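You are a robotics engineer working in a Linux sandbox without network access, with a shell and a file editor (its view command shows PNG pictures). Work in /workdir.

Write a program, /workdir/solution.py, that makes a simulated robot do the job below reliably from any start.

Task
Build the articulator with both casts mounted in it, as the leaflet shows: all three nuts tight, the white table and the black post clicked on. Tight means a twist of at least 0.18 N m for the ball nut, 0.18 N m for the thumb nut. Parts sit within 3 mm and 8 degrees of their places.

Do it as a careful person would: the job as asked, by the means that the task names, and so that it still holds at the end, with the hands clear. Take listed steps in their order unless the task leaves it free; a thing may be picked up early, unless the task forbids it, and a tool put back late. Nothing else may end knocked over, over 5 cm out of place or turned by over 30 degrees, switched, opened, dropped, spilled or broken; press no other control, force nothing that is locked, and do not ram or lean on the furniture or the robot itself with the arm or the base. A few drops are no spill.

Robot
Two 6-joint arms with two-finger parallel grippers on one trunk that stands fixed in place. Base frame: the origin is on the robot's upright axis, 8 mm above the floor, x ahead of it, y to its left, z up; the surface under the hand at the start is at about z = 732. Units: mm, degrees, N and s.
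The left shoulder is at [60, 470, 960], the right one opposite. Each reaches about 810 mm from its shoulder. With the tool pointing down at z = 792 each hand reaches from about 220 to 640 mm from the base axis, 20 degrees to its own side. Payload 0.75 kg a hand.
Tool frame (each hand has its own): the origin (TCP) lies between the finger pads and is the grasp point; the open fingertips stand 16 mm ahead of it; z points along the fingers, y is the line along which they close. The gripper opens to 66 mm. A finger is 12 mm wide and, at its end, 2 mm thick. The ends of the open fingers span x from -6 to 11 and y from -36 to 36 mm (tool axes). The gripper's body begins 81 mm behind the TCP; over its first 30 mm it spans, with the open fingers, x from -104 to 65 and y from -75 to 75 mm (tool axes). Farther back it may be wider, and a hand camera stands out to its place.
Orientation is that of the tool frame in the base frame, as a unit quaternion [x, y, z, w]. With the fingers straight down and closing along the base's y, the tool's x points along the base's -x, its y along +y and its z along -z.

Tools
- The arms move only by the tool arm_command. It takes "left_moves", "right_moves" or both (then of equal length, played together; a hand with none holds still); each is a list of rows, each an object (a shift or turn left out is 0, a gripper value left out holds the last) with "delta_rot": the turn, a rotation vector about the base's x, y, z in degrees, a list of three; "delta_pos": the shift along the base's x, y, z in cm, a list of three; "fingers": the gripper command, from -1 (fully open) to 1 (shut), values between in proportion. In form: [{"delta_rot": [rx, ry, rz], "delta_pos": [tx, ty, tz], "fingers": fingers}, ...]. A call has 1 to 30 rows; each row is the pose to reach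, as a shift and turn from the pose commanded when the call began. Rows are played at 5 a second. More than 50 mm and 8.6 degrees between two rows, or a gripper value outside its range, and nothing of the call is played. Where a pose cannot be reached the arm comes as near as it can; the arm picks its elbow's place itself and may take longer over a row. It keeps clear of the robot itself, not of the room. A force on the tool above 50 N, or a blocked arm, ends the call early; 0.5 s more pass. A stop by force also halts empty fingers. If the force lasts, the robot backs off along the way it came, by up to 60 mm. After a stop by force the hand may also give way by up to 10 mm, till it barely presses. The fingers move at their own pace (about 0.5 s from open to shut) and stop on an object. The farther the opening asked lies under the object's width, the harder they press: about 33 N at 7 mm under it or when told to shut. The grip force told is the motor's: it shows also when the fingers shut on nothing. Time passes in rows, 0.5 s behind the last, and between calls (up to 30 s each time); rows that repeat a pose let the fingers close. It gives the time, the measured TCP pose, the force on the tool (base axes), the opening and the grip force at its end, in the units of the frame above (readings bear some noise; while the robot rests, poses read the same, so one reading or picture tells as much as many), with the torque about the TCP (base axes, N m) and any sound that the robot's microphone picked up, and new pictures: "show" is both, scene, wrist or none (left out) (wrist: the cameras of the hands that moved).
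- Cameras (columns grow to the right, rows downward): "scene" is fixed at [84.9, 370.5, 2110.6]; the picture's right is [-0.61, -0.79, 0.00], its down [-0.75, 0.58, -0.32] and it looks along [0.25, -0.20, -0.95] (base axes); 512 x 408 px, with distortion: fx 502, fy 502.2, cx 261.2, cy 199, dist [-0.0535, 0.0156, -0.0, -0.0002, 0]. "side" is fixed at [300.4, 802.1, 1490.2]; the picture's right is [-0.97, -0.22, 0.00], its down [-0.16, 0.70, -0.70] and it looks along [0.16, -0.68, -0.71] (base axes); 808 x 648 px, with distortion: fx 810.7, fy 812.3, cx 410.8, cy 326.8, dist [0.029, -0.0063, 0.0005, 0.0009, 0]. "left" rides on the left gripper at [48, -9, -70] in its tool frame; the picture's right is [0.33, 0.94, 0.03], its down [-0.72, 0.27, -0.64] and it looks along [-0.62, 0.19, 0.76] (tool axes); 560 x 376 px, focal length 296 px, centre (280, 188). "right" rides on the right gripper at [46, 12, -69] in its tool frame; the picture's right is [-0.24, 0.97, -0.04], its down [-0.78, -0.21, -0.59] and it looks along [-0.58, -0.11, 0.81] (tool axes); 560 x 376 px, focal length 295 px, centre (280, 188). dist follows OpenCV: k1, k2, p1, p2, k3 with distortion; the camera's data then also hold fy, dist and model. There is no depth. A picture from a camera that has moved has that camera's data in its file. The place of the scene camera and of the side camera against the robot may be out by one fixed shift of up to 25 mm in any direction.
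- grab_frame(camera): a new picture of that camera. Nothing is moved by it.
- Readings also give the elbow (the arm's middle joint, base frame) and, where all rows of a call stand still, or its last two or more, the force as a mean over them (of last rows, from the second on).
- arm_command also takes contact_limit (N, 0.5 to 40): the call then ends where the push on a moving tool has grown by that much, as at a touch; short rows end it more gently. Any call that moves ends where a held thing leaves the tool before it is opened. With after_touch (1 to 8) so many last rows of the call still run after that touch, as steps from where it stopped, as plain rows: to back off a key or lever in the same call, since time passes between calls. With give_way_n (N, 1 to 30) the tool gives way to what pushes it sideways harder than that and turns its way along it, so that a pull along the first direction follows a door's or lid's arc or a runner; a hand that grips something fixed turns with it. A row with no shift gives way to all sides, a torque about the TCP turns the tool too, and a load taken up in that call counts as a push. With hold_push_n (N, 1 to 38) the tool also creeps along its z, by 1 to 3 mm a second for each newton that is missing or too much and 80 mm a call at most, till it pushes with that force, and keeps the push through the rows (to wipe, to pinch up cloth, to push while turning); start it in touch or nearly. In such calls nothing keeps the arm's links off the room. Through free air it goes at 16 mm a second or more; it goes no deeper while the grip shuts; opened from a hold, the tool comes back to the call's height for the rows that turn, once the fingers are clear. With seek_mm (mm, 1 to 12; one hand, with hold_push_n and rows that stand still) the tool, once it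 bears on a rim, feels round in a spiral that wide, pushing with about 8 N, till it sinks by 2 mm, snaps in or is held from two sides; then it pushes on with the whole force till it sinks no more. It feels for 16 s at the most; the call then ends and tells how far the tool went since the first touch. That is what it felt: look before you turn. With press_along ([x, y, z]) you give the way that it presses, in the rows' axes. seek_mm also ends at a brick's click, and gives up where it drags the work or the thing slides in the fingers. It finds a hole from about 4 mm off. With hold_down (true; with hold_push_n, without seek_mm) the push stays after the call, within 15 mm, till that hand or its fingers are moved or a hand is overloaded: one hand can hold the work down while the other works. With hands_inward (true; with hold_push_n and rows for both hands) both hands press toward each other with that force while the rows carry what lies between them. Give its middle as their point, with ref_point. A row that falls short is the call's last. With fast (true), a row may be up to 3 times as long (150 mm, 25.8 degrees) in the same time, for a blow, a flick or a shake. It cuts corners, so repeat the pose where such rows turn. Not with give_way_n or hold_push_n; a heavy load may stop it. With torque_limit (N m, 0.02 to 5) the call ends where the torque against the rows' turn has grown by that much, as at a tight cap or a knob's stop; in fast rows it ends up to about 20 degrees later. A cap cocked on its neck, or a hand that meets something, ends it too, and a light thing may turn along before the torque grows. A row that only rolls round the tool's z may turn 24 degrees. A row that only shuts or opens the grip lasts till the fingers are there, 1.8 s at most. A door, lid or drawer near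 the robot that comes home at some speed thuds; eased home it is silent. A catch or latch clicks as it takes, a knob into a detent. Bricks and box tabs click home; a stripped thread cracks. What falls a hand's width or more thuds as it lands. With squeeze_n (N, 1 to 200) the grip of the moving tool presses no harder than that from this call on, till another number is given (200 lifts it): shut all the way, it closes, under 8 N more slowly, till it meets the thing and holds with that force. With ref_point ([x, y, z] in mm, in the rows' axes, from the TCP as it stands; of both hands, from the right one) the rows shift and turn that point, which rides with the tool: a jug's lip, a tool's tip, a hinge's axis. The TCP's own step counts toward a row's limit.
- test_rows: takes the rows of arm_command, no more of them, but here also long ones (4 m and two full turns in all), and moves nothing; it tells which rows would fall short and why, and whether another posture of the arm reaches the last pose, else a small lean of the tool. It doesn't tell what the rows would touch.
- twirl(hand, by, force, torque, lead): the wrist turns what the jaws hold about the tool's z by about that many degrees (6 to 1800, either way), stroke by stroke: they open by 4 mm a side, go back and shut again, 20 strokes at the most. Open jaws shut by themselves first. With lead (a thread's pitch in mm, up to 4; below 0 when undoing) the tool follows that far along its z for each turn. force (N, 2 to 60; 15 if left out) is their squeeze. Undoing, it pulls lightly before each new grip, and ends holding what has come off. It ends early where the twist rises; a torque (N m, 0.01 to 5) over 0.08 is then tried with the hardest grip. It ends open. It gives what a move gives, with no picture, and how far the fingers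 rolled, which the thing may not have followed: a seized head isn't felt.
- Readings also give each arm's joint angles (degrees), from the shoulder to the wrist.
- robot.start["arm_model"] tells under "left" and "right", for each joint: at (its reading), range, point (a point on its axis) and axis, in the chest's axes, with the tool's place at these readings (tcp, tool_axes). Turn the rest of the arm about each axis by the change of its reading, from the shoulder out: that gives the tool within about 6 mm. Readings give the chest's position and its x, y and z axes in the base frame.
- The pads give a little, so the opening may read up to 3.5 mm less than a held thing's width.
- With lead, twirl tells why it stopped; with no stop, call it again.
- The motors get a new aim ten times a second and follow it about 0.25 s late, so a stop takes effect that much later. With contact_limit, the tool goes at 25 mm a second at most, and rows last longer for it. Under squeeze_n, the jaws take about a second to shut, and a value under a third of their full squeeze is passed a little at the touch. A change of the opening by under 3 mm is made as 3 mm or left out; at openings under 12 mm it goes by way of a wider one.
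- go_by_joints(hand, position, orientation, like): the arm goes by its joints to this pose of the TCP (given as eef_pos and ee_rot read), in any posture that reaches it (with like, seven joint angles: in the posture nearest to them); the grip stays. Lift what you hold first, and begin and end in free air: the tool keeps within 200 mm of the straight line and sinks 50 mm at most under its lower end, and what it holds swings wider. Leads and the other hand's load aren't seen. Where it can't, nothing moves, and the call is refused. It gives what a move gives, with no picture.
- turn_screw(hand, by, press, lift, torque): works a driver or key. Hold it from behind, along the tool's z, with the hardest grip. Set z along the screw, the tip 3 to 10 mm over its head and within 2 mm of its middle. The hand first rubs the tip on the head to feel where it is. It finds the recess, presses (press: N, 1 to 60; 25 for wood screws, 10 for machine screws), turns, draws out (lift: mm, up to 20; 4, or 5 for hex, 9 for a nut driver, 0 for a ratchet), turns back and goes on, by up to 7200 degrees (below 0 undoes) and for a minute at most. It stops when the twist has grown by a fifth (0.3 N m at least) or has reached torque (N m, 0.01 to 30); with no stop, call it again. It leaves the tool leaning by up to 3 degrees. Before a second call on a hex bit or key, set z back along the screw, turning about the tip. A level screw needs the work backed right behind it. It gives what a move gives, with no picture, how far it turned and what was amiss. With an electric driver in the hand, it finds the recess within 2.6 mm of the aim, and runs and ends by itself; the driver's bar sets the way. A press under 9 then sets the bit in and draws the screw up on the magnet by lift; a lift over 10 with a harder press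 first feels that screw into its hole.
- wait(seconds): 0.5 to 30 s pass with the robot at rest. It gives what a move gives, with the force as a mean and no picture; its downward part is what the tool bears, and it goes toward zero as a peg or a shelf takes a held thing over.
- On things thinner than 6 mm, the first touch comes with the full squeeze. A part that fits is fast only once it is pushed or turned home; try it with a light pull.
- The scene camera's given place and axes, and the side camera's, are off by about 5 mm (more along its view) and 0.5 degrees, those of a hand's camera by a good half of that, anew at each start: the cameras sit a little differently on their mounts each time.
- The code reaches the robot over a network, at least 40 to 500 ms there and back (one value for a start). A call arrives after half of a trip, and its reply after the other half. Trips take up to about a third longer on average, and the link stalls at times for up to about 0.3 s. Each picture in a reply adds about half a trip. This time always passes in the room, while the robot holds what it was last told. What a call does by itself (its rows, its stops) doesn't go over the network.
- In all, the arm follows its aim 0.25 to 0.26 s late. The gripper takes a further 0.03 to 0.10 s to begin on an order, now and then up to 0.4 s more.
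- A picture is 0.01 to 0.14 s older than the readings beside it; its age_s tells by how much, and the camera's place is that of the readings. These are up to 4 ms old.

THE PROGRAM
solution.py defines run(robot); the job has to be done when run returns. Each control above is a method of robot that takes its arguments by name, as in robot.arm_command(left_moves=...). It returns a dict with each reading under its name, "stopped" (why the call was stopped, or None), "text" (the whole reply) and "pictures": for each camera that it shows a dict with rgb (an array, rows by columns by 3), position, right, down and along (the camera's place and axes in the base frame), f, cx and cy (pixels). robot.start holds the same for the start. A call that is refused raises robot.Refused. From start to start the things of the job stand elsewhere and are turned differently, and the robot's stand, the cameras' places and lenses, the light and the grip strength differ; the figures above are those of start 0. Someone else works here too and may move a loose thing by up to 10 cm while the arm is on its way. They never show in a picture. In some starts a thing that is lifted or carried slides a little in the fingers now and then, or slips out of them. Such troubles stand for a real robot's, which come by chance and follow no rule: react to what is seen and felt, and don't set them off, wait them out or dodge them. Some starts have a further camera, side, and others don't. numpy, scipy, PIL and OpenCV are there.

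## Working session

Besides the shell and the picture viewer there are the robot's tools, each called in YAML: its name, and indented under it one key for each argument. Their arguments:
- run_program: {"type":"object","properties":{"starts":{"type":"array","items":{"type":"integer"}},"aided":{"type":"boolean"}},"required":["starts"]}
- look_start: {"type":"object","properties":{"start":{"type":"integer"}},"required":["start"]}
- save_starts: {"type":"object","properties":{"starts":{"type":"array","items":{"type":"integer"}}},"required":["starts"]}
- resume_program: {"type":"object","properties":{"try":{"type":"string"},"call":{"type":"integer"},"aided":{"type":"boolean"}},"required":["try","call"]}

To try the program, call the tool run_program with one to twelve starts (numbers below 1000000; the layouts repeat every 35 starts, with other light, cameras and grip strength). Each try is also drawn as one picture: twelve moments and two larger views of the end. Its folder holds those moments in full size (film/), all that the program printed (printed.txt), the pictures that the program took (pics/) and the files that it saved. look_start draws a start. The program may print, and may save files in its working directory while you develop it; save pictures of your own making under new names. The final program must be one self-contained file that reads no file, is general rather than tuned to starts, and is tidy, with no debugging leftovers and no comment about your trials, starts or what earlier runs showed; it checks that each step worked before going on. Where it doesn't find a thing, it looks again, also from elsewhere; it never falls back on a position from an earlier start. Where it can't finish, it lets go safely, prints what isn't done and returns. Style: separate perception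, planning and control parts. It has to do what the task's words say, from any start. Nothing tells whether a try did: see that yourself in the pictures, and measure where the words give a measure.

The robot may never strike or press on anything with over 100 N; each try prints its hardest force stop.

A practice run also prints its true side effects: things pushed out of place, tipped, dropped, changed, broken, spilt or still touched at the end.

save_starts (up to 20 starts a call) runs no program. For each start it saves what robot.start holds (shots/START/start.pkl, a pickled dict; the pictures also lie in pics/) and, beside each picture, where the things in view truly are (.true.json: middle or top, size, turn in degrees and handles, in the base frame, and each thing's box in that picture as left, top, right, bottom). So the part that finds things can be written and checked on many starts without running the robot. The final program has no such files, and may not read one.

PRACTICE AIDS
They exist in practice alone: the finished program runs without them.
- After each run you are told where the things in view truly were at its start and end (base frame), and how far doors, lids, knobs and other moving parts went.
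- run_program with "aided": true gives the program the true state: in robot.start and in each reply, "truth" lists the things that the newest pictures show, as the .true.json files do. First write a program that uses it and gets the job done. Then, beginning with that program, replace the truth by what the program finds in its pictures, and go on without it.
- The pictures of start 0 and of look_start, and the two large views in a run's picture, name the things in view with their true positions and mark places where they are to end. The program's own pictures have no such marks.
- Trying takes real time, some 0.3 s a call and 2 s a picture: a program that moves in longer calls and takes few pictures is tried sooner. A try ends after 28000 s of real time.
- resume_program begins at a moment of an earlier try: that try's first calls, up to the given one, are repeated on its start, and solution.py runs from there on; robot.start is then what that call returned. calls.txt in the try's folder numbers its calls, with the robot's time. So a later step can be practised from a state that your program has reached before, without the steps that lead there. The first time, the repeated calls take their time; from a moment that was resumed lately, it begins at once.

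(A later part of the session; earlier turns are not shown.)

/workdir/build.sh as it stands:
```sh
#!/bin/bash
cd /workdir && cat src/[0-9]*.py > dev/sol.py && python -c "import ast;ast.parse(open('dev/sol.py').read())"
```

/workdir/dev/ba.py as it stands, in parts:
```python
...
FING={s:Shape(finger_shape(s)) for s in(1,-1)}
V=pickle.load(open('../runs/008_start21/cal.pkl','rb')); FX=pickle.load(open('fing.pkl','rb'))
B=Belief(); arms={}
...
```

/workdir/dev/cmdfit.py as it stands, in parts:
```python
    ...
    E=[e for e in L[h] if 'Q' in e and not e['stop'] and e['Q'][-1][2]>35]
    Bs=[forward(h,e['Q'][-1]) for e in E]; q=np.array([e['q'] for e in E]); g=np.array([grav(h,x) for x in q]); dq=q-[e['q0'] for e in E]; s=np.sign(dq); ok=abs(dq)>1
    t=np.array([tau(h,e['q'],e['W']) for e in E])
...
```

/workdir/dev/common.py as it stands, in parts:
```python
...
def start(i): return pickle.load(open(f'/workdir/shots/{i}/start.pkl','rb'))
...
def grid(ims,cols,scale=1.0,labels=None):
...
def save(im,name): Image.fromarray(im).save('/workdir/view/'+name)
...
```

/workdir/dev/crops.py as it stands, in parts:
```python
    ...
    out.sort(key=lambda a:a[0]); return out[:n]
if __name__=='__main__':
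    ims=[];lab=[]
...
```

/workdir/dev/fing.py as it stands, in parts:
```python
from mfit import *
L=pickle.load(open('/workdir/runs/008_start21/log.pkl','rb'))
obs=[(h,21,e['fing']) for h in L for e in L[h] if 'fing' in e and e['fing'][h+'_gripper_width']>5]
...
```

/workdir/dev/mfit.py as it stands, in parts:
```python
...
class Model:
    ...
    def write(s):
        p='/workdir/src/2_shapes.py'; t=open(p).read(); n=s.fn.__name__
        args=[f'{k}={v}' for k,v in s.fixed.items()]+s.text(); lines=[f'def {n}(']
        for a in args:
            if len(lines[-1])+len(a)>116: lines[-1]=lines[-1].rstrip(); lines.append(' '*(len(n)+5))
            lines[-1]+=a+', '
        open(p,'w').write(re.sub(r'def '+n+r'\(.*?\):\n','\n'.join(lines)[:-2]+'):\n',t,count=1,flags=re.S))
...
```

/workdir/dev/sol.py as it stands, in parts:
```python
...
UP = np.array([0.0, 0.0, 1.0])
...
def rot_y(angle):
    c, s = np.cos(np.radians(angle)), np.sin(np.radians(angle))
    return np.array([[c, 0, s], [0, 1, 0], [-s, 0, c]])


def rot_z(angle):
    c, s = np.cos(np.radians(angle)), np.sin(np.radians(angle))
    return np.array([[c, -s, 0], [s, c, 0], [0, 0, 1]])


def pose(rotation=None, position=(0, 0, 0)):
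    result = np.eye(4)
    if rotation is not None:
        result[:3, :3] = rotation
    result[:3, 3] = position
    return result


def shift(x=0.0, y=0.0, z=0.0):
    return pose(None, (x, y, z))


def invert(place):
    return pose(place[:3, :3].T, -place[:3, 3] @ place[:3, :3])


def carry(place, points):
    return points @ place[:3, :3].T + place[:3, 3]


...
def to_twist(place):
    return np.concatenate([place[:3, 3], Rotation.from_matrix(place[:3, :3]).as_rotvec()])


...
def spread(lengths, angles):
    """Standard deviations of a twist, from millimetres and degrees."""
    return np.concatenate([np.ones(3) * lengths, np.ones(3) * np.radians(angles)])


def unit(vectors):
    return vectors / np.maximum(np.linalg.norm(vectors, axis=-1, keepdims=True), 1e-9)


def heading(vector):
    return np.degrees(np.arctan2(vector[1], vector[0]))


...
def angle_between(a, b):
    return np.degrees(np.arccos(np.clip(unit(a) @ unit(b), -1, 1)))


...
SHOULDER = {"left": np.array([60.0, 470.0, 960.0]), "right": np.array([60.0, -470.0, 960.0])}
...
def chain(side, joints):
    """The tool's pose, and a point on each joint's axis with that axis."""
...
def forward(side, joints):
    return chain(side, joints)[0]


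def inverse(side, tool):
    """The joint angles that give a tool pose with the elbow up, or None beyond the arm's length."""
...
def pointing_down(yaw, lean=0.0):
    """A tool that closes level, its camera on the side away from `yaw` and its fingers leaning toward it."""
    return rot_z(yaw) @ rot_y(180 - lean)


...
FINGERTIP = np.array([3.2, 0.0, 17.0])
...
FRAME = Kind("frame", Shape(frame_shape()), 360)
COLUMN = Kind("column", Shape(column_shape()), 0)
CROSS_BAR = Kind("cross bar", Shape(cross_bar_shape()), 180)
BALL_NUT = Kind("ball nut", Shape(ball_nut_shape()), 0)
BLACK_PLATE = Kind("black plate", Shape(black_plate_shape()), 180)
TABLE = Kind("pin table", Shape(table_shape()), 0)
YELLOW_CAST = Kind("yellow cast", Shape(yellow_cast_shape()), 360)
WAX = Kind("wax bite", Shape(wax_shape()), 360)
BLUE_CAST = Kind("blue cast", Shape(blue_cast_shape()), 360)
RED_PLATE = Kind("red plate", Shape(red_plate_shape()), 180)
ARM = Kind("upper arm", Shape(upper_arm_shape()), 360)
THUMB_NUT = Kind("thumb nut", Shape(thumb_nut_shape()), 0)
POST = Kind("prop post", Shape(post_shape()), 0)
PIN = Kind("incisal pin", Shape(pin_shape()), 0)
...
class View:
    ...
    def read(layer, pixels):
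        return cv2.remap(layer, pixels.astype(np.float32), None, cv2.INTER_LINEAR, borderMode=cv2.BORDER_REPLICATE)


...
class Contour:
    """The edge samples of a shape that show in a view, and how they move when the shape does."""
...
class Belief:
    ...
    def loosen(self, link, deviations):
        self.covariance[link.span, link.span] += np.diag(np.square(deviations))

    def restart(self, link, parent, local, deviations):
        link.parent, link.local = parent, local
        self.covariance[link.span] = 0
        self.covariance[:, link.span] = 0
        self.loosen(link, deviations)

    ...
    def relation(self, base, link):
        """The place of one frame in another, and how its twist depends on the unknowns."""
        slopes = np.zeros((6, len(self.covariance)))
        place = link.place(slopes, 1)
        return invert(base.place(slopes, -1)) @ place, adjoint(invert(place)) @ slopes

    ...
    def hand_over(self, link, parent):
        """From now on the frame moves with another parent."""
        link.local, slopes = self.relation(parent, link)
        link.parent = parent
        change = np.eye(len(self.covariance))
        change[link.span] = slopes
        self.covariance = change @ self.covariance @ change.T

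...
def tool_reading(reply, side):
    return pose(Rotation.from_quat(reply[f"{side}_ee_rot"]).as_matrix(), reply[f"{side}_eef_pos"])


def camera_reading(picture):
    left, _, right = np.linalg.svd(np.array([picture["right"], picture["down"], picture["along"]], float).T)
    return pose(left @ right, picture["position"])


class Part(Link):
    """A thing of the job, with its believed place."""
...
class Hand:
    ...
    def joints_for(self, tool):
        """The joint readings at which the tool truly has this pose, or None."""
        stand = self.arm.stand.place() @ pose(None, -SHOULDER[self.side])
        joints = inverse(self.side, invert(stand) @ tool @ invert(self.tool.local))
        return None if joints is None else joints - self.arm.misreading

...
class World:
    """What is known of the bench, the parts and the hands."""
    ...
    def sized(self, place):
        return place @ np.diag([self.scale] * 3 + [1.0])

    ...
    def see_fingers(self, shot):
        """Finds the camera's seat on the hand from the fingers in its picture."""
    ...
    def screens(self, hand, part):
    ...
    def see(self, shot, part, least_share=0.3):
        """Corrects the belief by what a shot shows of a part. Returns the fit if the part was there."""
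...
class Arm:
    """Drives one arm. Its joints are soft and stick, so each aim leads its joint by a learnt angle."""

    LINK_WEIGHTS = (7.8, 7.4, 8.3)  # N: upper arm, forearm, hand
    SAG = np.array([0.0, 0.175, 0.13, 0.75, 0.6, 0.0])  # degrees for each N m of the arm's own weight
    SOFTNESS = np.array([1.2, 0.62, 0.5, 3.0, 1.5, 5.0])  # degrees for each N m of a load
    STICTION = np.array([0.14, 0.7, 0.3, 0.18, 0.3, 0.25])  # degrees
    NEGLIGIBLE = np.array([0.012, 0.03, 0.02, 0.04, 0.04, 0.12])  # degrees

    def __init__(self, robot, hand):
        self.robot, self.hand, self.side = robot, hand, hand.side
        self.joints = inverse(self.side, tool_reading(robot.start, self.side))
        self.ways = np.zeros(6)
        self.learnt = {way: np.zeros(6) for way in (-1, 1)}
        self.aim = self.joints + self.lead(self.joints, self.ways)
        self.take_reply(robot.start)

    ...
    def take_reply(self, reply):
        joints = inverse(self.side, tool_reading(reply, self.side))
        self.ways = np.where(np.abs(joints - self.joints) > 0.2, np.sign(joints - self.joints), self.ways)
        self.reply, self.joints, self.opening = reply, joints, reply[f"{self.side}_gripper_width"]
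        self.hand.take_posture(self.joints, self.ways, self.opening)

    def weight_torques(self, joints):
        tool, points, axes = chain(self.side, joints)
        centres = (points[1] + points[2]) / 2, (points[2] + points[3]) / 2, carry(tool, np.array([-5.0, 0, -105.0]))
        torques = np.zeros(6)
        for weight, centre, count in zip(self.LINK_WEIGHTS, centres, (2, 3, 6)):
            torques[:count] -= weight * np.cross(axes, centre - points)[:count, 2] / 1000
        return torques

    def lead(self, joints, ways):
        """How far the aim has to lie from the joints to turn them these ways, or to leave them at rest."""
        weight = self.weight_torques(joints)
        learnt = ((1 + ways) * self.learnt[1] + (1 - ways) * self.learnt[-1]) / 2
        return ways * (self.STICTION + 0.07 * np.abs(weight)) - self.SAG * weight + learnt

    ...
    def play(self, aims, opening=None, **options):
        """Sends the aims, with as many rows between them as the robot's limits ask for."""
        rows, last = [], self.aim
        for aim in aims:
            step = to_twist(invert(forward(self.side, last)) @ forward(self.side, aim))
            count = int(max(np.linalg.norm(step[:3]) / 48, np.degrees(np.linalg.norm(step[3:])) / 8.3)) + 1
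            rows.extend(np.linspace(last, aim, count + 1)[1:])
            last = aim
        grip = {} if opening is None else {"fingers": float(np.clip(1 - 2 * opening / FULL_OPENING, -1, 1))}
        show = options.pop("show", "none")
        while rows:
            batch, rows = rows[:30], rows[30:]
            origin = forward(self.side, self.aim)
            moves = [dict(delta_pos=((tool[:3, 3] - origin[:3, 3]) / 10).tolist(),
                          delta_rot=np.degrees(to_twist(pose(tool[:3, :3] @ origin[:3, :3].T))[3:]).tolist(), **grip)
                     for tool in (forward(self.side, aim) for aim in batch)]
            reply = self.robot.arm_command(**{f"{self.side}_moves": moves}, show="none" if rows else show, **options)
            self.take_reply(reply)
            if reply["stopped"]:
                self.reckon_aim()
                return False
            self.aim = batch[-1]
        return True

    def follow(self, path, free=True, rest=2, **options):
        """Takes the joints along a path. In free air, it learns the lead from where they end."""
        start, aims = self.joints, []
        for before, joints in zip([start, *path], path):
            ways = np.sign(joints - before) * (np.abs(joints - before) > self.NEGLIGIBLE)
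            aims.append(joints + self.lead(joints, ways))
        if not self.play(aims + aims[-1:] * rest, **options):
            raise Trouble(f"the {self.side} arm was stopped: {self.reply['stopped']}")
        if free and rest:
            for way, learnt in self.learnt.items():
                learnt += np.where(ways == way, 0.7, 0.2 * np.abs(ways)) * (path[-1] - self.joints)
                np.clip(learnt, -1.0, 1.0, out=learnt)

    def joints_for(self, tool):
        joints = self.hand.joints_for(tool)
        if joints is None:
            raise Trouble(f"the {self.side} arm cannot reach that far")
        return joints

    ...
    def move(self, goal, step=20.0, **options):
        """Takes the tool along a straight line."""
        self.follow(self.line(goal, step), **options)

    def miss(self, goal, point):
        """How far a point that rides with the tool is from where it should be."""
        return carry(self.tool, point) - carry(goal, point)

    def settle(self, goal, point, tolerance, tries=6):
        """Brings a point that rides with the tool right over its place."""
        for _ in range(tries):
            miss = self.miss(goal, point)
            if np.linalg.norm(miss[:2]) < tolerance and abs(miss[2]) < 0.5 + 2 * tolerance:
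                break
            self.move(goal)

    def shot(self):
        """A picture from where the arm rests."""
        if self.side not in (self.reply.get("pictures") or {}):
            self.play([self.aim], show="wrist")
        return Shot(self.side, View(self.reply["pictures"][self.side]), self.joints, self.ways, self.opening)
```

```bash
cd /workdir; cat $(ls -d runs/* | tail -1)/log.txt
```

```text
0 0 0.05 [ 0.    0.    0.    0.08  0.08  0.15  0.15  0.22  0.29  0.39  0.39  0.4   0.39  0.39  0.39  0.39  0.39  0.18  0.18  0.05  0.05  0.05 -0.08 -0.09 -0.09 -0.26 -0.41] creep [ 0.   -0.01 -0.01 -0.    0.02  0.  ] others [-0.41 -0.   -0.23  0.01  0.13 -0.27]
0 3 0.1 [ 0.    0.    0.49  0.49  0.48  0.48  0.48  0.86  0.86  0.86  0.86  0.86  0.86  0.86  0.86  0.63  0.63  0.63  0.37  0.37  0.37  0.02  0.02  0.02 -0.22 -0.22 -0.22] creep [0. 0. 0. 0. 0. 0.] others [ 0.13  0.   -0.09 -0.22 -0.06  0.19]
0 4 0.1 [ 0.    0.    0.   -0.16  0.01  0.01  0.01  0.63  0.64  0.64  0.64  0.74  0.74  0.61  0.61  0.61  0.67  0.5   0.52  0.52  0.52 -0.46 -0.46 -0.47 -0.47 -0.47 -0.57] creep [0. 0. 0. 0. 0. 0.] others [-0.13  0.05 -0.24  0.46 -0.57 -0.23]
0 2 0.12 [-0.05 -0.05  0.18  0.3   0.27  0.6   0.6   1.25  1.24  1.24  1.24  1.19  0.81  0.82  0.61  0.58  0.61  0.49  0.49  0.08  0.08 -0.06 -0.18 -0.47 -0.47 -0.47 -0.48] creep [0. 0. 0. 0. 0. 0.] others [ 0.03  0.04 -0.48 -0.03  0.67 -0.1 ]
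0.5 0 0.05 [-0.   -0.01 -0.    0.    0.05  0.18  0.19  0.21  0.22  0.22  0.22  0.23  0.23  0.23  0.23  0.22  0.18  0.18  0.17  0.16  0.02  0.01  0.02 -0.16 -0.2  -0.21 -0.16] creep [0. 0. 0. 0. 0. 0.] others [-0.16 -0.06  0.18 -0.15  0.1   0.24]
0.5 3 0.1 [ 0.    0.1   0.1   0.39  0.51  0.64  0.74  0.73  0.73  0.83  0.73  0.73  0.82  0.85  0.49  0.49  0.49  0.25  0.12  0.22 -0.15 -0.15 -0.13 -0.48 -0.48 -0.48 -0.71] creep [0. 0. 0. 0. 0. 0.] others [ 0.14  0.05  0.04 -0.71 -0.18 -0.01]
0.5 4 0.1 [-0.07 -0.18 -0.2   0.16  0.07  0.01  0.16  0.47  0.49  0.5   0.49  0.49  0.51  0.49  0.5   0.47  0.2   0.12 -0.01 -0.08 -0.53 -0.44 -0.43 -0.41 -0.7  -0.83 -0.95] creep [0. 0. 0. 0. 0. 0.] others [-0.06 -0.05 -0.02  0.13 -0.95 -0.12]
0.5 2 0.12 [ 0.14  0.31  0.23  0.29  0.42  0.56  0.7   0.83  1.18  1.14  1.09  1.09  0.91  0.89  0.78  0.86  0.78  0.56  0.31  0.41  0.37  0.25  0.14  0.15 -0.24 -0.2  -0.72] creep [ 0.01 -0.01  0.01 -0.   -0.    0.01] others [-0.02 -0.06 -0.71  0.07  0.2  -0.04]
```

```bash
cd /workdir/dev; python - <<'E'
from mfit import *
L=pickle.load(open('/workdir/runs/008_start21/log.pkl','rb')); V=pickle.load(open('../runs/008_start21/cal.pkl','rb'))
mad=lambda x:1.48*np.median(abs(x-np.median(x,0)),0)
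np.set_printoptions(precision=3)
for h in L:
    E=[e for e in L[h] if e.get('pic') is not None]; W=[v for v in V if v['h']==h]
    sg=np.array([-1,1,1,-1,1,-1]) if h=='left' else np.ones(6)
    ja=np.array([e['ja'] for e in E])[:,[0,1,3,4,5,6]]*sg; q=np.array([e['q'] for e in E]); qc=np.array([v['q'] for v in W])
    print(h,len(E),len(W),'pose-ja',(q-ja).mean(0),(q-ja).std(0),'\n cam-ja',(qc-ja).mean(0),(qc-ja).std(0))
    P=lambda Q:np.array([forward(h,x)[:3,3] for x in Q]); print(' pos pose-cam',(P(q)-P(qc)).std(0),'pose-ja',(P(q)-P(ja)).std(0),(P(q)-P(ja)).mean(0))
print(repr(W[0]['right'].tolist()),E[0]['ja'])
E
sed -i "s/^    Bs=\[forward/    for e in E: e['q']=np.array(e['ja'])[[0,1,3,4,5,6]]*(np.array([-1,1,1,-1,1,-1]) if h=='left' else 1)\n    Bs=[forward/; s/for run in.*/for run in('008_start21','006_start0'):/" cmdfit.py; python cmdfit.py
```

```text
left 71 71 pose-ja [-0.008 -0.001 -0.015  0.036  0.013 -0.096] [0.045 0.044 0.066 0.13  0.081 0.137] 
 cam-ja [-0.021 -0.005 -0.009  0.096  0.021 -0.144] [0.039 0.039 0.054 0.1   0.063 0.098]
 pos pose-cam [0.152 0.159 0.145] pose-ja [0.275 0.249 0.309] [ 0.008 -0.015  0.076]
right 56 56 pose-ja [-0.003  0.002  0.01   0.025  0.001  0.02 ] [0.043 0.047 0.071 0.106 0.092 0.102] 
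 cam-ja [-0.009 -0.009  0.04   0.054 -0.046  0.   ] [0.04  0.036 0.054 0.07  0.062 0.078]
 pos pose-cam [0.166 0.152 0.127] pose-ja [0.291 0.284 0.28 ] [-0.073  0.001 -0.059]
[0.4022, -0.9114, -0.087] [4.2, 20.6, 0.0, 115.6, 7.3, 35.9, 141.0]
008_start21 left mad [0.11 0.16 0.28 0.21 0.2  0.27] E [-0.05  0.34  7.17  0.91 -0.77 -0.01] 
   sag [-0.    0.19  0.11  0.76  0.42 -0.  ] band [0.19 0.74 0.37 0.26 0.38 0.25] [0.07 0.04] tau [ 0.09  1.68  1.45  0.07  0.27 -0.01]
   start cmd-q [ 0.02 -0.88 -0.18  0.01 -0.13  0.01] g [5.75 3.62]
008_start21 right mad [0.1  0.19 0.28 0.21 0.26 0.24] E [ 0.75  0.64  9.45 -1.05 -0.8  -0.05] 
   sag [-0.    0.16  0.15  0.53  0.25  0.  ] band [0.18 0.64 0.09 0.22 0.37 0.29] [0.07 0.11] tau [ 0.15  1.53  1.15  0.06  0.22 -0.01]
   start cmd-q [-0.02 -0.86 -0.46 -0.01  0.   -0.07] g [6.93 3.62]
006_start0 left mad [0.13 0.2  0.33 0.17 0.28 0.21] E [-0.75  1.47  6.02  0.67 -0.76  0.06] 
   sag [-0.    0.2   0.1   0.11  0.11  0.  ] band [0.18 1.02 3.23 0.25 0.4  0.37] [ 0.03 -0.79] tau [0.17 1.45 1.16 0.05 0.23 0.01]
   start cmd-q [ 0.13 -0.85 -0.13 -0.05 -0.04  0.19] g [4.92 3.6 ]
006_start0 right mad [0.15 0.24 0.53 0.18 0.3  0.19] E [-0.6  -0.6   9.51 -1.28 -0.69 -0.03] 
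   sag [-0.    0.16  0.15  0.73  1.27 -0.  ] band [0.23 0.72 1.11 0.21 0.32 0.38] [ 0.08 -0.16] tau [0.19 1.6  1.22 0.06 0.25 0.01]
   start cmd-q [ 0.03 -1.11 -0.02 -0.01 -0.32 -0.  ] g [7.38 3.54]
```

```bash
cd /workdir/dev; python - <<'E'
from mfit import *
L=pickle.load(open('/workdir/runs/010_start0/log.pkl','rb'))
class R: start=start(0)
W=World(R.start); A=Arm(R,W.hands['left'])
last=L[0][1][0]
for i,(q0,aims,q,st) in enumerate(L[:33]):
    act=q-A.SAG*A.weight_torques(q)-st; e=act-aims[-1]
    Ta,Tb=forward('left',act),forward('left',aims[-1]); Rz=rot_z(-q[0])
    print(i%11,'step',aims[-1]-(aims[-4] if len(aims)>3 else last),'dq',(q-q0).clip(-9,9),'st',st,'err',e,(Rz@(Ta[:3,3]-Tb[:3,3])).round(1)); last=aims[-1]
E
```

```text
0 step [ 4.45  1.5   2.19 -1.86 -4.44 10.85] dq [ 9.   -2.32  9.   -4.66 -9.    9.  ] st [ 0.13 -0.7  -0.56  0.19  0.35  0.1 ] err [-0.24 -0.21  0.71  0.09 -0.6  -0.39] [-1.8 -1.1 -2.2]
1 step [-0.02  0.68  0.83 -0.15 -1.63  0.21] dq [-0.14  1.35  1.82 -0.22 -3.39  0.71] st [-0.02 -0.74 -0.57  0.08  0.37  0.07] err [ 0.06 -0.19  0.66  0.25 -0.59 -0.04] [-1.6  1.2 -2. ]
2 step [ 0.39  0.93  0.84 -0.17 -1.77 -0.09] dq [ 0.08  1.03  0.56 -0.06 -1.6  -0.24] st [-0.13 -0.69 -0.51 -0.24  0.07 -0.08] err [-0.14 -0.15  0.32  0.67 -0.12 -0.04] [-1.5  1.  -0.8]
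3 step [ 0.09 -2.01  0.16 -0.09 -0.09  0.18] dq [ 0.23 -0.07  0.03 -0.44 -0.    0.08] st [-0.34  1.18 -0.4   0.18 -0.    0.09] err [ 0.2  -0.08  0.08 -0.11  0.04 -0.32] [-0.5  1.   0.1]
4 step [-0.3   0.96  0.14  0.58 -0.09  0.11] dq [-0.17  0.06  0.15  0.73  0.03 -0.06] st [ 0.14  0.29 -0.34 -0.13 -0.01 -0.03] err [-0.15 -0.09  0.03  0.37  0.18 -0.37] [-0.8  0.   0.3]
5 step [ 0.24 -0.98  0.04 -0.44 -0.11  0.15] dq [-0.03 -0.05  0.14 -0.02 -0.21 -0.12] st [ 0.08  0.97 -0.57 -0.15  0.44 -0.04] err [-0.37  0.15  0.36  0.81 -0.37 -0.63] [-0.9  0.  -2.8]
6 step [ 0.08  0.96 -0.92 -0.28  0.49  0.24] dq [ 0.11 -0.02 -0.21 -0.46  0.08  0.33] st [-0.12  0.42  0.56  0.05 -0.41  0.02] err [-0.13 -0.28 -0.06  0.42  0.07 -0.6 ] [0.1 0.3 2. ]
7 step [-0.13  1.15  1.1   0.18 -0.85 -0.32] dq [ 0.13  0.21  0.35 -0.17 -0.4   0.36] st [-0.12 -0.76 -0.56 -0.03  0.23  0.07] err [ 0.13 -0.05  0.31  0.15 -0.12  0.03] [-1.3  1.3 -1.2]
8 step [-0.12  0.23  0.31  0.12 -0.58 -0.3 ] dq [-0.02  0.37  0.15 -0.   -0.4   0.02] st [ 0.27 -0.83 -0.62 -0.1   0.39 -0.03] err [-0.17  0.15  0.2   0.09 -0.09  0.46] [-1.  -0.8 -2. ]
9 step [-0.08  0.33  0.63  0.06 -1.09 -0.08] dq [-0.11  0.13  0.89  0.3  -1.56 -0.64] st [ 0.33 -0.82 -0.57 -0.12  0.46 -0.05] err [-0.25 -0.06  0.42  0.35 -0.64 -0.08] [-0.3 -0.5 -1.5]
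10 step [-0.    0.44  0.32 -0.09 -0.68  0.19] dq [-0.12  2.16  1.74 -0.15 -3.43  0.45] st [ 0.2  -0.77 -0.61  0.12  0.42  0.07] err [-0.39 -0.01  0.45  0.68 -0.5  -1.16] [-1.2 -0.6 -2.1]
0 step [-2.23  4.97 -9.78 -0.68  6.07 -9.39] dq [-9.    9.   -9.    3.13  9.   -9.  ] st [ 0.11 -0.68  0.57  0.13 -0.43  0.14] err [ 0.24 -0.36  0.2  -0.05 -0.11  0.16] [-0.4  1.9  2.1]
1 step [-0.14  0.4   1.24  0.3  -1.62 -0.16] dq [-0.22  1.13  2.01  0.42 -2.77 -0.2 ] st [ 0.08 -0.83 -0.39 -0.21  0.32  0.13] err [ 0.24  0.18 -0.32  0.14  0.07  0.16] [1.1 2.5 0.1]
2 step [ 0.25 -0.98  1.73  0.12 -2.06  0.57] dq [ 0.01  0.06  2.47  0.23 -2.62  0.37] st [ 0.05  0.3  -0.5   0.15  0.38 -0.09] err [ 0.03  0.09  0.54 -0.1  -0.56  0.18] [-0.5 -0.  -3.5]
3 step [ 0.   -1.07 -1.25 -0.26  0.71 -0.55] dq [-0.01  0.   -1.46 -0.03  0.97 -0.26] st [ 0.05  1.44  0.76  0.32 -0.23  0.31] err [ 0.02  0.01 -0.93 -0.04  0.3   0.08] [2.9 0.  4.8]
4 step [ 0.   -0.05  1.01  0.1  -0.53 -0.09] dq [-0.   -0.05  0.89  0.02 -0.52 -0.33] st [-0.05  1.42 -0.46  0.34  0.4   0.41] err [ 0.12  0.05  0.17 -0.15 -0.31 -0.27] [ 0.4  0.5 -1.2]
5 step [ 0.    1.08 -0.21 -0.11  0.06  1.21] dq [ 0.11 -0.   -0.01 -0.57 -0.01  1.26] st [-0.27  0.58  0.35  0.11 -0.3  -0.07] err [ 0.44 -0.19 -0.45 -0.38  0.32  0.26] [0.9 2.5 4. ]
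6 step [-0.23  0.    0.    0.33 -0.   -1.28] dq [-0.18  0.03 -0.03  0.4   0.04 -1.3 ] st [ 0.28  0.34 -0.12 -0.17  0.34  0.08] err [-0.05  0.07 -0.01 -0.03 -0.28  0.09] [ 1.  -0.5 -0.5]
7 step [ 0.48  1.19  0.44  0.09 -0.41  0.6 ] dq [ 0.22  0.03  0.33  0.24 -0.46  0.18] st [-0.14 -0.62 -0.23  0.18 -0.11 -0.3 ] err [ 0.11 -0.13 -0.   -0.21  0.12  0.05] [-0.3  0.2  1.1]
8 step [-0.46  0.15  0.3  -0.06 -0.44 -0.16] dq [-0.2   0.02  0.17 -0.   -0.19  0.03] st [ 0.08 -1.01 -0.59 -0.08  0.44 -0.13] err [ 0.15  0.13  0.22  0.09 -0.17  0.07] [-0.5  1.6 -2.2]
9 step [ 0.03  0.19  0.34 -0.06 -0.52  0.04] dq [-0.03  0.32  0.71  0.07 -1.12  0.09] st [-0.09 -0.98 -0.6  -0.13  0.43 -0.02] err [-0.08  0.09  0.29  0.31 -0.31  0.04] [-0.4  0.4 -2.3]
10 step [ 0.02  0.25  0.39 -0.04 -0.61  0.01] dq [ 0.    1.13  1.97 -0.02 -3.1  -0.04] st [-0.03 -0.92 -0.54  0.02  0.38 -0.18] err [-0.2   0.01  0.15  0.3  -0.22  0.07] [-0.  -0.6 -0.9]
0 step [ 1.21 -1.46  1.07 -0.69  0.23  8.67] dq [ 9.   -9.    9.   -2.59 -5.09  9.  ] st [-0.23  1.59 -0.31  0.17 -0.42  0.11] err [-0.19 -0.38 -0.05  0.44  0.12 -0.95] [-0.4  0.   2.9]
1 step [ 0.08  0.45  0.75 -0.15 -1.09  0.3 ] dq [ 0.44  1.09  2.69 -0.66 -3.65  1.34] st [-0.06 -0.73 -0.41 -0.11 -0.37 -0.17] err [-0.08 -0.25  0.39  0.39  0.13 -0.03] [-2.5  0.7 -0.3]
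2 step [-0.6   0.82  0.81  0.39 -1.49 -0.74] dq [-0.18  0.96  0.42  0.03 -1.05 -0.11] st [ 0.14 -1.01 -0.65  0.03  0.42  0.  ] err [ 0.14  0.15  0.25 -0.1  -0.21  0.43] [-0.7  0.7 -2.3]
3 step [-0.05 -2.15  0.2   0.09 -0.23 -0.17] dq [-0.26 -0.14  0.27  0.14 -0.29 -0.71] st [ 0.18  1.05 -0.51 -0.06  0.4  -0.05] err [-0.11  0.1   0.19  0.04 -0.25 -0.06] [-0.2 -0.6 -1.7]
4 step [ 0.49  2.11 -0.19 -0.18 -0.03  0.74] dq [ 0.35 -0.03  0.08  0.05 -0.15  0.91] st [-0.2  -0.35 -0.02  0.17 -0.11  0.1 ] err [ 0.13 -0.63 -0.03  0.04  0.14 -0.04] [-0.   1.1  4.7]
5 step [-0.39  0.06 -0.2  -0.18  0.38 -0.5 ] dq [-0.29 -0.01 -0.    0.02  0.   -0.2 ] st [ 0.27 -0.68 -0.12  0.22 -0.03  0.18] err [-0.23 -0.38  0.27  0.19 -0.31  0.17] [-0.3 -1.1  1.4]
6 step [ 0.3   0.07 -0.05 -0.06  0.07 -0.17] dq [ 0.05  0.26 -0.04 -0.14  0.24 -0.82] st [ 0.06 -0.62  0.25  0.12 -0.01  0.11] err [-0.28 -0.25 -0.1   0.2  -0.16 -0.41] [ 1.2 -1.4  2.4]
7 step [ 0.05 -1.01  0.64  0.39 -0.74  0.46] dq [-0.01 -0.04  0.13  0.17 -0.45  0.45] st [-0.28  0.01 -0.48 -0.25  0.2  -0.27] err [ 0.01  0.1   0.11  0.34 -0.08 -0.03] [-0.4  1.1 -1.4]
8 step [ 0.06  1.25  0.35 -0.41 -0.55  0.15] dq [ 0.08  0.04  0.76 -0.06 -0.9   0.23] st [-0.29 -0.81 -0.6   0.15  0.41  0.12] err [ 0.04 -0.29  0.65  0.29 -0.64 -0.35] [-1.2  1.3 -1.1]
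9 step [-0.15  0.5   0.23 -0.08 -0.63  0.01] dq [ 0.    0.56  0.28 -0.03 -0.84  0.01] st [ 0.19 -0.91 -0.6   0.21  0.42  0.28] err [-0.29 -0.14  0.7   0.28 -0.86 -0.5 ] [-0.9 -1.1 -2.3]
10 step [-0.    0.42  0.4  -0.06 -0.78  0.09] dq [ 0.03  1.93  1.4  -0.47 -2.92  0.47] st [-0.01 -0.98 -0.62  0.17  0.39 -0.07] err [-0.05  0.25  0.39  0.06 -0.52  0.01] [-0.7 -0.1 -3.6]
```

```bash
cd /workdir/src && python - <<'E'
s=open('5_world.py').read()
s=s.replace('''def camera_reading(''','''def joint_reading(reply, side):
    """The joint angles, which are told to a tenth of a degree only, refined by the tool's told position."""
    joints = np.delete(np.array(reply[f"{side}_joint angles"], float), 2)
    if side == "left":
        joints *= (-1, 1, 1, -1, 1, -1)
    tool, points, axes = chain(side, joints)
    slopes = np.radians(np.cross(axes, tool[:3, 3] - points).T)
    return joints + slopes.T @ np.linalg.solve(slopes @ slopes.T + 10 * np.eye(3), reply[f"{side}_eef_pos"] - tool[:3, 3])


def camera_reading(''')
open('5_world.py','w').write(s)
s=open('8_control.py').read()
s=s.replace("inverse(self.side, tool_reading(robot.start, self.side))","joint_reading(robot.start, self.side)").replace("inverse(self.side, tool_reading(reply, self.side))","joint_reading(reply, self.side)")
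s=s.replace("np.where(ways == way, 0.7, 0.2 * np.abs(ways))","np.where(ways == way, 0.25, 0.08 * np.abs(ways))").replace("[1.2, 0.62, 0.5, 3.0, 1.5, 5.0]","[0.6, 0.62, 0.38, 3.0, 1.2, 3.0]").replace("[0.14, 0.7, 0.3, 0.18, 0.3, 0.25]","[0.15, 0.62, 0.1, 0.17, 0.2, 0.2]")
open('8_control.py','w').write(s)
E
../build.sh; cd ../dev; cat > exp.py <<'E'
from sol import *
import pickle
from PIL import Image
np.set_printoptions(precision=1,suppress=True,linewidth=250)
KIND={'articulator frame':FRAME,'upper arm':ARM,'cross bar':CROSS_BAR,'black mounting plate':BLACK_PLATE,'red mounting plate':RED_PLATE,'wax bite':WAX,'yellow mounted cast':YELLOW_CAST,'blue mounted cast':BLUE_CAST,'pin table':TABLE,'thumb nut':THUMB_NUT,'ball nut':BALL_NUT,'column':COLUMN,'prop post':POST,'incisal pin':PIN}
DEG=np.array([1,1,1,57.3,57.3,57.3])
def log(*a): print(*a,file=open('log.txt','a'))
class X:
    def __init__(s,robot,truth):
        s.W=W=World(robot.start); s.A={h:Arm(robot,W.hands[h]) for h in W.hands}; s.n=0; s.P={}
        z=np.median([t['centre'][2]-t['size'][2]/2 for t in truth if 'plate' in t['name'] or 'cast' in t['name']]); W.belief.restart(W.bench,None,shift(z=z),spread((0,0,1),0))
        for t in truth:
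            k=KIND[t['name']]; R=rot_z(t['yaw']); sd=spread((1,1,.02),(.02,.02,1)); c=k.shape.centre.copy(); c[2]=t['size'][2]/2
            if k is POST: R=R@rot_y(90); sd=spread((.3,1,1),(3,.5,.01))
            p=np.array(t['centre'])-R@c-(0,0,z)
            if p[2]<2: p[2]=0
            elif k is not POST: sd=spread(1,1)
            q=Part(W.belief,k,W.bench,pose(R,p),sd); W.parts.append(q); s.P.setdefault(k.name,[]).append(q)
        for A in s.A.values(): log('fing',W.see_fingers(A.shot()).quality)
    def dump(s,name='state.pkl'):
        r=s.A['left'].robot
        for A in s.A.values(): A.robot=None
        pickle.dump(s,open(name,'wb')); s.attach(r); log('DUMP',name,max(A.reply['time_s'] for A in s.A.values()))
    def attach(s,r):
        for A in s.A.values(): A.robot=r
        return s
    def look(s,A,parts,tag=None):
        W=s.W; sh=A.shot(); out=''
        for p in parts:
            b=p.place(); f=W.see(sh,p); out+=f' {p.kind.name}:'+(f'q{f.quality:.2f} s{f.share:.2f} d{to_twist(invert(b)@p.place())*DEG}' if f else 'none')
        if tag:
            log(' look',s.n,tag,out); im=cv2.resize((255*(A.reply['pictures'][A.side]['rgb']/255.)**.7).astype(np.uint8),None,fx=2,fy=2,interpolation=cv2.INTER_CUBIC)
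            for p in parts:
                c=Contour(sh.view,p.shape,W.belief.relation(A.hand.camera,p)[0],W.scale,W.screens(A.hand,p))
                for u in np.round(c.pixels*2+.5).astype(int): im[u[1]:u[1]+2,u[0]:u[0]+2]=(255,0,255)
            Image.fromarray(im).save(f'o{s.n:03d}_{tag}.png'); s.n+=1
        return sh
    def true(s,A,p):
        c=carry(s.W.sized(p.place()),p.shape.centre); T=[t for t in A.reply.get('truth',[]) if KIND.get(t['name']) and KIND[t['name']].name==p.kind.name]
        if T: t=min(T,key=lambda t:np.linalg.norm(t['centre']-c)); log('  true',p.kind.name,t['centre'],t['yaw'],t.get('tilt',0),'believed',c,round(heading(p.place()[:2,0]),1),round(angle_between(p.place()[:3,2],UP),1))
    def go(s,A,G,**kw):
        q=A.joints_for(G); n=int(max(np.linalg.norm(G[:3,3]-A.tool[:3,3])/40,np.linalg.norm(to_twist(invert(G)@A.tool)[3:])*57.3/7.5))+1
        A.follow(list(np.linspace(A.joints,q,n+1)[1:]),**kw)
    def over(s,A,G,z=960,**kw):
        T=A.tool
        if T[2,3]<z: A.move(shift(z=z-T[2,3])@T,30,rest=0)
        s.go(A,shift(z=max(z-G[2,3],10))@G,rest=0,opening=kw.pop('opening',None)); A.move(G,25,**kw)
    def survey(s,A,L):
        for x,y,yaw,lean in L:
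            R=pointing_down(yaw,lean); C=A.hand.camera.local
            s.go(A,pose(R,np.array([x,y,735])-R@(C[:3,3]+300*C[:3,:3]@unit(np.array([0,-.25,1])))),show='wrist',rest=3); s.look(A,sorted(s.W.parts,key=lambda p:-np.ptp(p.shape.corners[:,0])))
        log('cal',A.side,A.hand.arm.errors[:6],round(s.W.scale,4),s.W.bench_height)
    def st(s,A,G,pt): return f"miss {A.miss(G,pt)} rot {to_twist(invert(G)@A.tool)[3:]*57.3} F {np.array(A.reply[A.side+'_ft_force'])} w {A.opening} g {A.reply[A.side+'_grip_force']} {A.reply.get('sound','')}"
    def grasp(s,p,at,yaw,lean,tip=(3.2,0,17)):
        R=pointing_down(yaw,lean); return pose(R,carry(s.W.sized(p.place()),np.array(at,float))-R@tip)
    def pick(s,A,p,at,yaw,lean,op,tip=(3.2,0,17),**kw):
        g=lambda:s.grasp(p,at,yaw if not p.kind.period else yaw+heading(p.place()[:2,0]),lean,tip)
        s.over(A,shift(z=50)@g(),opening=op,show='wrist',rest=3); s.look(A,[p],'hover')
        A.move(shift(z=15)@g(),12,show='wrist'); s.look(A,[p],'near'); A.move(g(),5); A.settle(g(),FINGERTIP,1.,2); log(' at',s.st(A,g(),FINGERTIP))
        A.play([A.aim]*2,opening=0,show='wrist',**kw); log(' shut',s.st(A,g(),FINGERTIP))
        s.W.belief.hand_over(p,A.hand.tool); s.W.belief.loosen(p,spread((1,1,.2),(.7,.7,2))); s.look(A,[p],'shut'); s.true(A,p)
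        A.move(shift(z=50)@A.tool,12,show='wrist'); s.W.belief.loosen(p,spread(.5,1)); s.look(A,[p],'lift'); s.true(A,p)
    def place(s,A,p,seat,enter,yaw=None,refs=(),z=990,stages=None):
        F=s.P['frame'][0]; pt=lambda:p.local[:3,3]
        def g(h):
            S=F.place()@pose(seat[:3,:3],seat[:3,3]*s.W.scale+(0,0,h))
            if yaw is not None: S=S@pose(rot_z(yaw+90-heading((S@invert(p.local))[:2,1])))
            return S@invert(p.local)
        s.over(A,g(enter+30),z,show='wrist',rest=3); s.W.belief.loosen(p,spread(.5,1)); s.look(A,[F,*refs,p],'above')
        A.move(g(enter+4),10,show='wrist'); s.look(A,[F,*refs,p],'close'); s.true(A,p); A.settle(g(enter+3),pt(),.6,4); log(' set',s.st(A,g(enter+3),pt()))
        for h in stages or sorted({max(enter-7,-3),-3},reverse=True):
            A.move(g(h),3 if h>enter-8 else 8,free=False,show='wrist'); log(' down',h,s.st(A,g(0),pt())); s.true(A,p)
            if A.miss(g(h),pt())[2]>4.5: break
        s.look(A,[],'down'); return g
    def release(s,A,p,op):
        A.play([A.joints+A.lead(A.joints,np.zeros(6))]*2); A.play([A.aim]*2,opening=op); s.W.belief.hand_over(p,s.P['frame'][0]); s.W.belief.loosen(p,spread(1.5,2)); s.W.belief.loosen(s.P['frame'][0],spread((1,1,0),(0,0,1)))
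        A.move(shift(z=50)@A.tool,12,show='wrist'); s.look(A,[s.P['frame'][0],p],'after'); s.true(A,p); log(' in frame',p.local[:3,3]/s.W.scale)
def truth(i):
    import common; return common.truth(i)
E
cat > ../solution.py <<'E'
import sys; sys.path.insert(0,'/workdir/dev')
from exp import *
def run(robot):
    x=X(robot,truth(0)); A=x.A['left']; B=x.A['right']
    x.survey(B,[(450,-50,30,-5),(570,-100,60,0),(560,-130,-20,-15),(450,-60,110,-15),(560,-150,170,-25)])
    x.go(B,pose(pointing_down(0),[330,-470,1000]))
    x.survey(A,[(450,150,-30,-5),(500,300,0,-10),(420,330,70,-15),(380,120,-90,-10),(450,250,-160,-25)])
    x.dump()
    for c,sx in zip(x.P['column'],(-1,1)):
        lean=0 if sx<0 else 15
        x.pick(A,c,(0,0,45),-20,lean,50)
        x.place(A,c,shift(sx*53.4,54.4,13.6),86,-35); x.release(A,c,45)
    x.dump('s1.pkl')
E
cat > show.py <<'E'
from common import *
import sys
d=sorted(glob.glob('/workdir/runs/*'))[-1] if sys.argv[1]=='-' else glob.glob(f'/workdir/runs/{sys.argv[1]}*')[0]
fs=[glob.glob(f'{d}/o{int(n):03d}*')[0] for n in sys.argv[2:]]
save(grid([np.array(Image.open(f))[:560,200:920] for f in fs],3,.7,[os.path.basename(f) for f in fs]),'a.png')
E
echo 'cat $(ls -d /workdir/runs/* | tail -1)/log.txt | cut -c1-${1:-220}' > ../lg; chmod +x ../lg
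```

```text
(no output)
```

run_program:
  starts: [0]
  aided: true

```text
start 0: the program crashed; ended at 5 s after 2 calls; force stops 0; side effects: none; picture: runs/012_start0/film.png
truly, at the start (base frame, mm): articulator frame middle [446.0, 88.0, 782.0], turned -96.0 degrees; column middle [417.0, 413.0, 765.0], turned -156.0 degrees; column middle [331.0, 430.0, 765.0], turned -33.0 degrees; cross bar middle [581.0, 294.0, 753.0], turned 71.0 degrees; black mounting plate middle [574.0, -53.0, 740.0], turned -112.0 degrees; yellow mounted cast middle [635.0, -157.0, 751.0], turned -31.0 degrees; wax bite middle [536.0, -166.0, 752.0], turned -98.0 degrees; blue mounted cast middle [371.0, -95.0, 754.0], turned 174.0 degrees; red mounting plate middle [589.0, 48.0, 747.0], turned -54.0 degrees; upper arm middle [484.0, 305.0, 758.0], turned -104.0 degrees; incisal pin middle [397.0, 198.0, 797.0], turned -70.0 degrees; ball nut middle [337.0, 75.0, 746.0], turned 117.0 degrees; ball nut middle [286.0, 73.0, 746.0], turned -61.0 degrees; pin table middle [290.0, 163.0, 739.0], turned 175.0 degrees; thumb nut middle [450.0, -74.0, 740.0], turned 59.0 degrees; prop post middle [542.0, 405.0, 739.0], turned 141.0 degrees
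truly, at the end (base frame, mm): articulator frame middle [446.0, 88.0, 782.0], turned -96.0 degrees; column middle [417.0, 413.0, 765.0], turned -156.0 degrees; column middle [331.0, 430.0, 765.0], turned -33.0 degrees; cross bar middle [581.0, 294.0, 753.0], turned 71.0 degrees; black mounting plate middle [574.0, -53.0, 740.0], turned -112.0 degrees; yellow mounted cast middle [635.0, -157.0, 751.0], turned -31.0 degrees; wax bite middle [536.0, -166.0, 752.0], turned -98.0 degrees; blue mounted cast middle [371.0, -95.0, 754.0], turned 174.0 degrees; red mounting plate middle [589.0, 48.0, 747.0], turned -54.0 degrees; upper arm middle [484.0, 305.0, 758.0], turned -104.0 degrees; incisal pin middle [397.0, 198.0, 797.0], turned -70.0 degrees; ball nut middle [337.0, 75.0, 746.0], turned 117.0 degrees; ball nut middle [286.0, 73.0, 746.0], turned -61.0 degrees; pin table middle [290.0, 163.0, 739.0], turned 175.0 degrees; thumb nut middle [450.0, -74.0, 740.0], turned 59.0 degrees; prop post middle [542.0, 405.0, 739.0], turned 141.0 degrees
Traceback (most recent call last):
  File "solution.py", line 5, in run
    x.survey(B,[(450,-50,30,-5),(570,-100,60,0),(560,-130,-20,-15),(450,-60,110,-15),(560,-150,170,-25)])
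    ~~~~~~~~^^^^^^^^^^^^^^^^^^^^^^^^^^^^^^^^^^^^^^^^^^^^^^^^^^^^^^^^^^^^^^^^^^^^^^^^^^^^^^^^^^^^^^^^^^^^^
  File "/workdir/dev/exp.py", line 51, in survey
    s.go(A,pose(R,np.array([x,y,735])-R@(C[:3,3]+300*C[:3,:3]@unit(np.array([0,-.25,1])))),show='wrist',rest=3); s.look(A,sorted(s.W.parts,key=lambda p:-np.ptp(p.shape.corners[:,0])))
    ~~~~^^^^^^^^^^^^^^^^^^^^^^^^^^^^^^^^^^^^^^^^^^^^^^^^^^^^^^^^^^^^^^^^^^^^^^^^^^^^^^^^^^^^^^^^^^^^^^^^^^^^^^^
  File "/workdir/dev/exp.py", line 42, in go
    q=A.joints_for(G); n=int(max(np.linalg.norm(G[:3,3]-A.tool[:3,3])/40,np.linalg.norm(to_twist(invert(G)@A.tool)[3:])*57.3/7.5))+1
  File "/workdir/dev/sol.py", line 914, in joints_for
    raise Trouble(f"the {self.side} arm cannot reach that far")
sol.Trouble: the right arm cannot reach that far
```

```bash
cd /workdir; ./lg; cd dev; rm -f ../view/a.png; python show.py - 1 3 4 5 12 13
```

```text
fing 0.9056412706661258
fing 0.951216337323768Traceback (most recent call last):
  File "/workdir/dev/show.py", line 4, in <module>
    fs=[glob.glob(f'{d}/o{int(n):03d}*')[0] for n in sys.argv[2:]]
        ~~~~~~~~~~~~~~~~~~~~~~~~~~~~~~~~^^^
IndexError: list index out of range
```

View /workdir/view/a.png

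```text
The path /workdir/view/a.png does not exist. Please provide a valid path.
```

```bash
cd /workdir/dev; cat > mock.py <<'E'
# kinematic stand-in for crash checks
import sys,os,runpy,copy
from common import start
from sol import *
import sol
class Mock:
    class Refused(Exception): pass
    def __init__(s,i):
        s.start=start(i); s.q={h:joint_reading(s.start,h) for h in SHOULDER}; s.C={h:shift(z=9)@forward(h,s.q[h]) for h in SHOULDER}; s.w={h:66. for h in SHOULDER}; s.n=s.rows=0; s.warn=set()
    def reply(s,hs=()):
        o=dict(s.start); o['stopped']=None; o['pictures']={h:dict(s.start['pictures'][h],rgb=s.start['pictures'][h]['rgb']*0) for h in hs}; s.n+=1
        for h in SHOULDER:
            q=inverse(h,shift(z=-9)@s.C[h]); assert q is not None; T=forward(h,q)
            if (q[1]>69 or q[2]<18 or q[4]>125 or abs(q[5])>174 or abs(q[3])>120 or q[4]<12) and s.n//8 not in s.warn: s.warn.add(s.n//8); print('LIMIT',s.n,h,q.round())
            o[h+'_eef_pos']=T[:3,3]; o[h+'_ee_rot']=Rotation.from_matrix(T[:3,:3]).as_quat(); o[h+'_gripper_width']=s.w[h]
            o[h+'_joint angles']=np.insert(q*((-1,1,1,-1,1,-1) if h=='left' else 1),2,0)
        return o
    def arm_command(s,show='none',**kw):
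        hs=[h for h in SHOULDER if h+'_moves' in kw]
        for h in hs:
            r=kw[h+'_moves'][-1]; C=s.C[h]; s.rows+=len(kw[h+'_moves'])
            s.C[h]=pose(Rotation.from_rotvec(r.get('delta_rot',[0,0,0]),degrees=True).as_matrix()@C[:3,:3],C[:3,3]+10*np.array(r.get('delta_pos',[0,0,0])))
            if 'fingers' in r: s.w[h]=max(33*(1-r['fingers']),15)
        return s.reply(hs if show!='none' else ())
    def twirl(s,**kw): return s.reply()
    def wait(s,**kw): return s.reply()
if __name__=='__main__':
    os.makedirs('/tmp/mock',exist_ok=True); os.chdir('/tmp/mock'); os.system('rm -f /tmp/mock/*'); m=Mock(int(sys.argv[1]))
    import exp
    at=exp.X.attach
    def attach(x,r):
        for h,A in x.A.items(): m.C[h]=forward(h,A.aim)
        return at(x,r)
    exp.X.attach=attach
    runpy.run_path('/workdir/solution.py')['run'](m); print('ok',m.n,m.rows)
E
sed -i 's/(570,-100,60,0),(560,-130,-20,-15)/(570,-100,60,0),(520,-130,0,0)/; s/(560,-150,170,-25)/(480,-170,170,-25)/' ../solution.py; OPENBLAS_NUM_THREADS=1 python mock.py 0 2>&1 | tail -8
```

```text
  File "/workdir/dev/exp.py", line 51, in survey
    s.go(A,pose(R,np.array([x,y,735])-R@(C[:3,3]+300*C[:3,:3]@unit(np.array([0,-.25,1])))),show='wrist',rest=3); s.look(A,sorted(s.W.parts,key=lambda p:-np.ptp(p.shape.corners[:,0])))
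    ~~~~^^^^^^^^^^^^^^^^^^^^^^^^^^^^^^^^^^^^^^^^^^^^^^^^^^^^^^^^^^^^^^^^^^^^^^^^^^^^^^^^^^^^^^^^^^^^^^^^^^^^^^^
  File "/workdir/dev/exp.py", line 42, in go
    q=A.joints_for(G); n=int(max(np.linalg.norm(G[:3,3]-A.tool[:3,3])/40,np.linalg.norm(to_twist(invert(G)@A.tool)[3:])*57.3/7.5))+1
  File "/workdir/dev/sol.py", line 914, in joints_for
    raise Trouble(f"the {self.side} arm cannot reach that far")
sol.Trouble: the right arm cannot reach that far
```

```bash
cd /workdir/src; cat > 7_plan.py <<'E'

# ======================================================================================
# Planning
# ======================================================================================

JOINT_RANGE = np.array([[-110, -45, 30, -110, 20, -168], [110, 66, 168, 110, 121, 168]])


def usable(joints):
    """Whether a posture keeps off the joints' stops, the stretched elbow and the straight wrist."""
    return joints is not None and bool(np.all((JOINT_RANGE[0] < joints) & (joints < JOINT_RANGE[1])))


def viewing_pose(hand, target, distance, yaw, lean):
    """The tool pose from which the camera sees a target just above the fingertips."""
    mount, rotation = hand.camera.local, pointing_down(yaw, lean)
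    sight = unit(np.array([14.0, 0.0, 17.0]) - mount[:3, 3])
    return pose(rotation, target - rotation @ (mount[:3, 3] + distance * sight))

E
../build.sh; cd ../dev; python - <<'E'
s=open('exp.py').read()
a=s.index("            R=pointing_down(yaw,lean); C="); b=s.index(",show='wrist',rest=3); s.look(A,sorted")
s=s[:a]+"""            c=[(abs(dy)/3+abs(dl),i,G) for i,(dy,dl) in enumerate(product(range(-60,61,15),range(-25,26,5))) for G in [viewing_pose(A.hand,np.array([x,y,735]),290,yaw+dy,lean+dl)] if usable(A.hand.joints_for(G)) and G[2,3]>890]
            if not c: log('skip',x,y,yaw); continue
            s.go(A,min(c)[2]"""+s[b:]
s=s.replace("z=960","z=900").replace("z=990","z=930")
open('exp.py','w').write(s)
E
OPENBLAS_NUM_THREADS=1 python mock.py 0 2>&1 | tail -8; grep skip /tmp/mock/log.txt
```

```text
LIMIT 35 left [ -6.   6. 147. -19.  12.  33.]
ok 52 364
```

```bash
cd /workdir/dev; sed -i "s/zip(x.P\['column'\],/zip(x.P['column'][::-1],/" ../solution.py; OPENBLAS_NUM_THREADS=1 python mock.py 0 2>&1 | tail -8
```

```text
ok 52 363
```

run_program:
  starts: [0]
  aided: true

```text
start 0: the program ran to its end; ended at 124 s after 50 calls; force stops 0; side effects: none; picture: runs/013_start0/film.png
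truly, at the start (base frame, mm): articulator frame middle [446.0, 88.0, 782.0], turned -96.0 degrees; column middle [417.0, 413.0, 765.0], turned -156.0 degrees; column middle [331.0, 430.0, 765.0], turned -33.0 degrees; cross bar middle [581.0, 294.0, 753.0], turned 71.0 degrees; black mounting plate middle [574.0, -53.0, 740.0], turned -112.0 degrees; yellow mounted cast middle [635.0, -157.0, 751.0], turned -31.0 degrees; wax bite middle [536.0, -166.0, 752.0], turned -98.0 degrees; blue mounted cast middle [371.0, -95.0, 754.0], turned 174.0 degrees; red mounting plate middle [589.0, 48.0, 747.0], turned -54.0 degrees; upper arm middle [484.0, 305.0, 758.0], turned -104.0 degrees; incisal pin middle [397.0, 198.0, 797.0], turned -70.0 degrees; ball nut middle [337.0, 75.0, 746.0], turned 117.0 degrees; ball nut middle [286.0, 73.0, 746.0], turned -61.0 degrees; pin table middle [290.0, 163.0, 739.0], turned 175.0 degrees; thumb nut middle [450.0, -74.0, 740.0], turned 59.0 degrees; prop post middle [542.0, 405.0, 739.0], turned 141.0 degrees
truly, at the end (base frame, mm): articulator frame middle [447.0, 87.0, 782.0], turned -96.0 degrees; column middle [496.0, 28.0, 781.0], turned -171.0 degrees; column middle [508.0, 134.0, 781.0], turned -49.0 degrees; cross bar middle [581.0, 294.0, 753.0], turned 71.0 degrees; black mounting plate middle [574.0, -53.0, 740.0], turned -112.0 degrees; yellow mounted cast middle [635.0, -157.0, 751.0], turned -31.0 degrees; wax bite middle [536.0, -166.0, 752.0], turned -98.0 degrees; blue mounted cast middle [371.0, -95.0, 754.0], turned 174.0 degrees; red mounting plate middle [589.0, 48.0, 747.0], turned -54.0 degrees; upper arm middle [484.0, 305.0, 758.0], turned -104.0 degrees; incisal pin middle [397.0, 198.0, 797.0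], turned -70.0 degrees; ball nut middle [337.0, 75.0, 746.0], turned 117.0 degrees; ball nut middle [286.0, 73.0, 746.0], turned -61.0 degrees; pin table middle [290.0, 163.0, 739.0], turned 175.0 degrees; thumb nut middle [450.0, -74.0, 740.0], turned 59.0 degrees; prop post middle [542.0, 405.0, 739.0], turned 141.0 degrees
```

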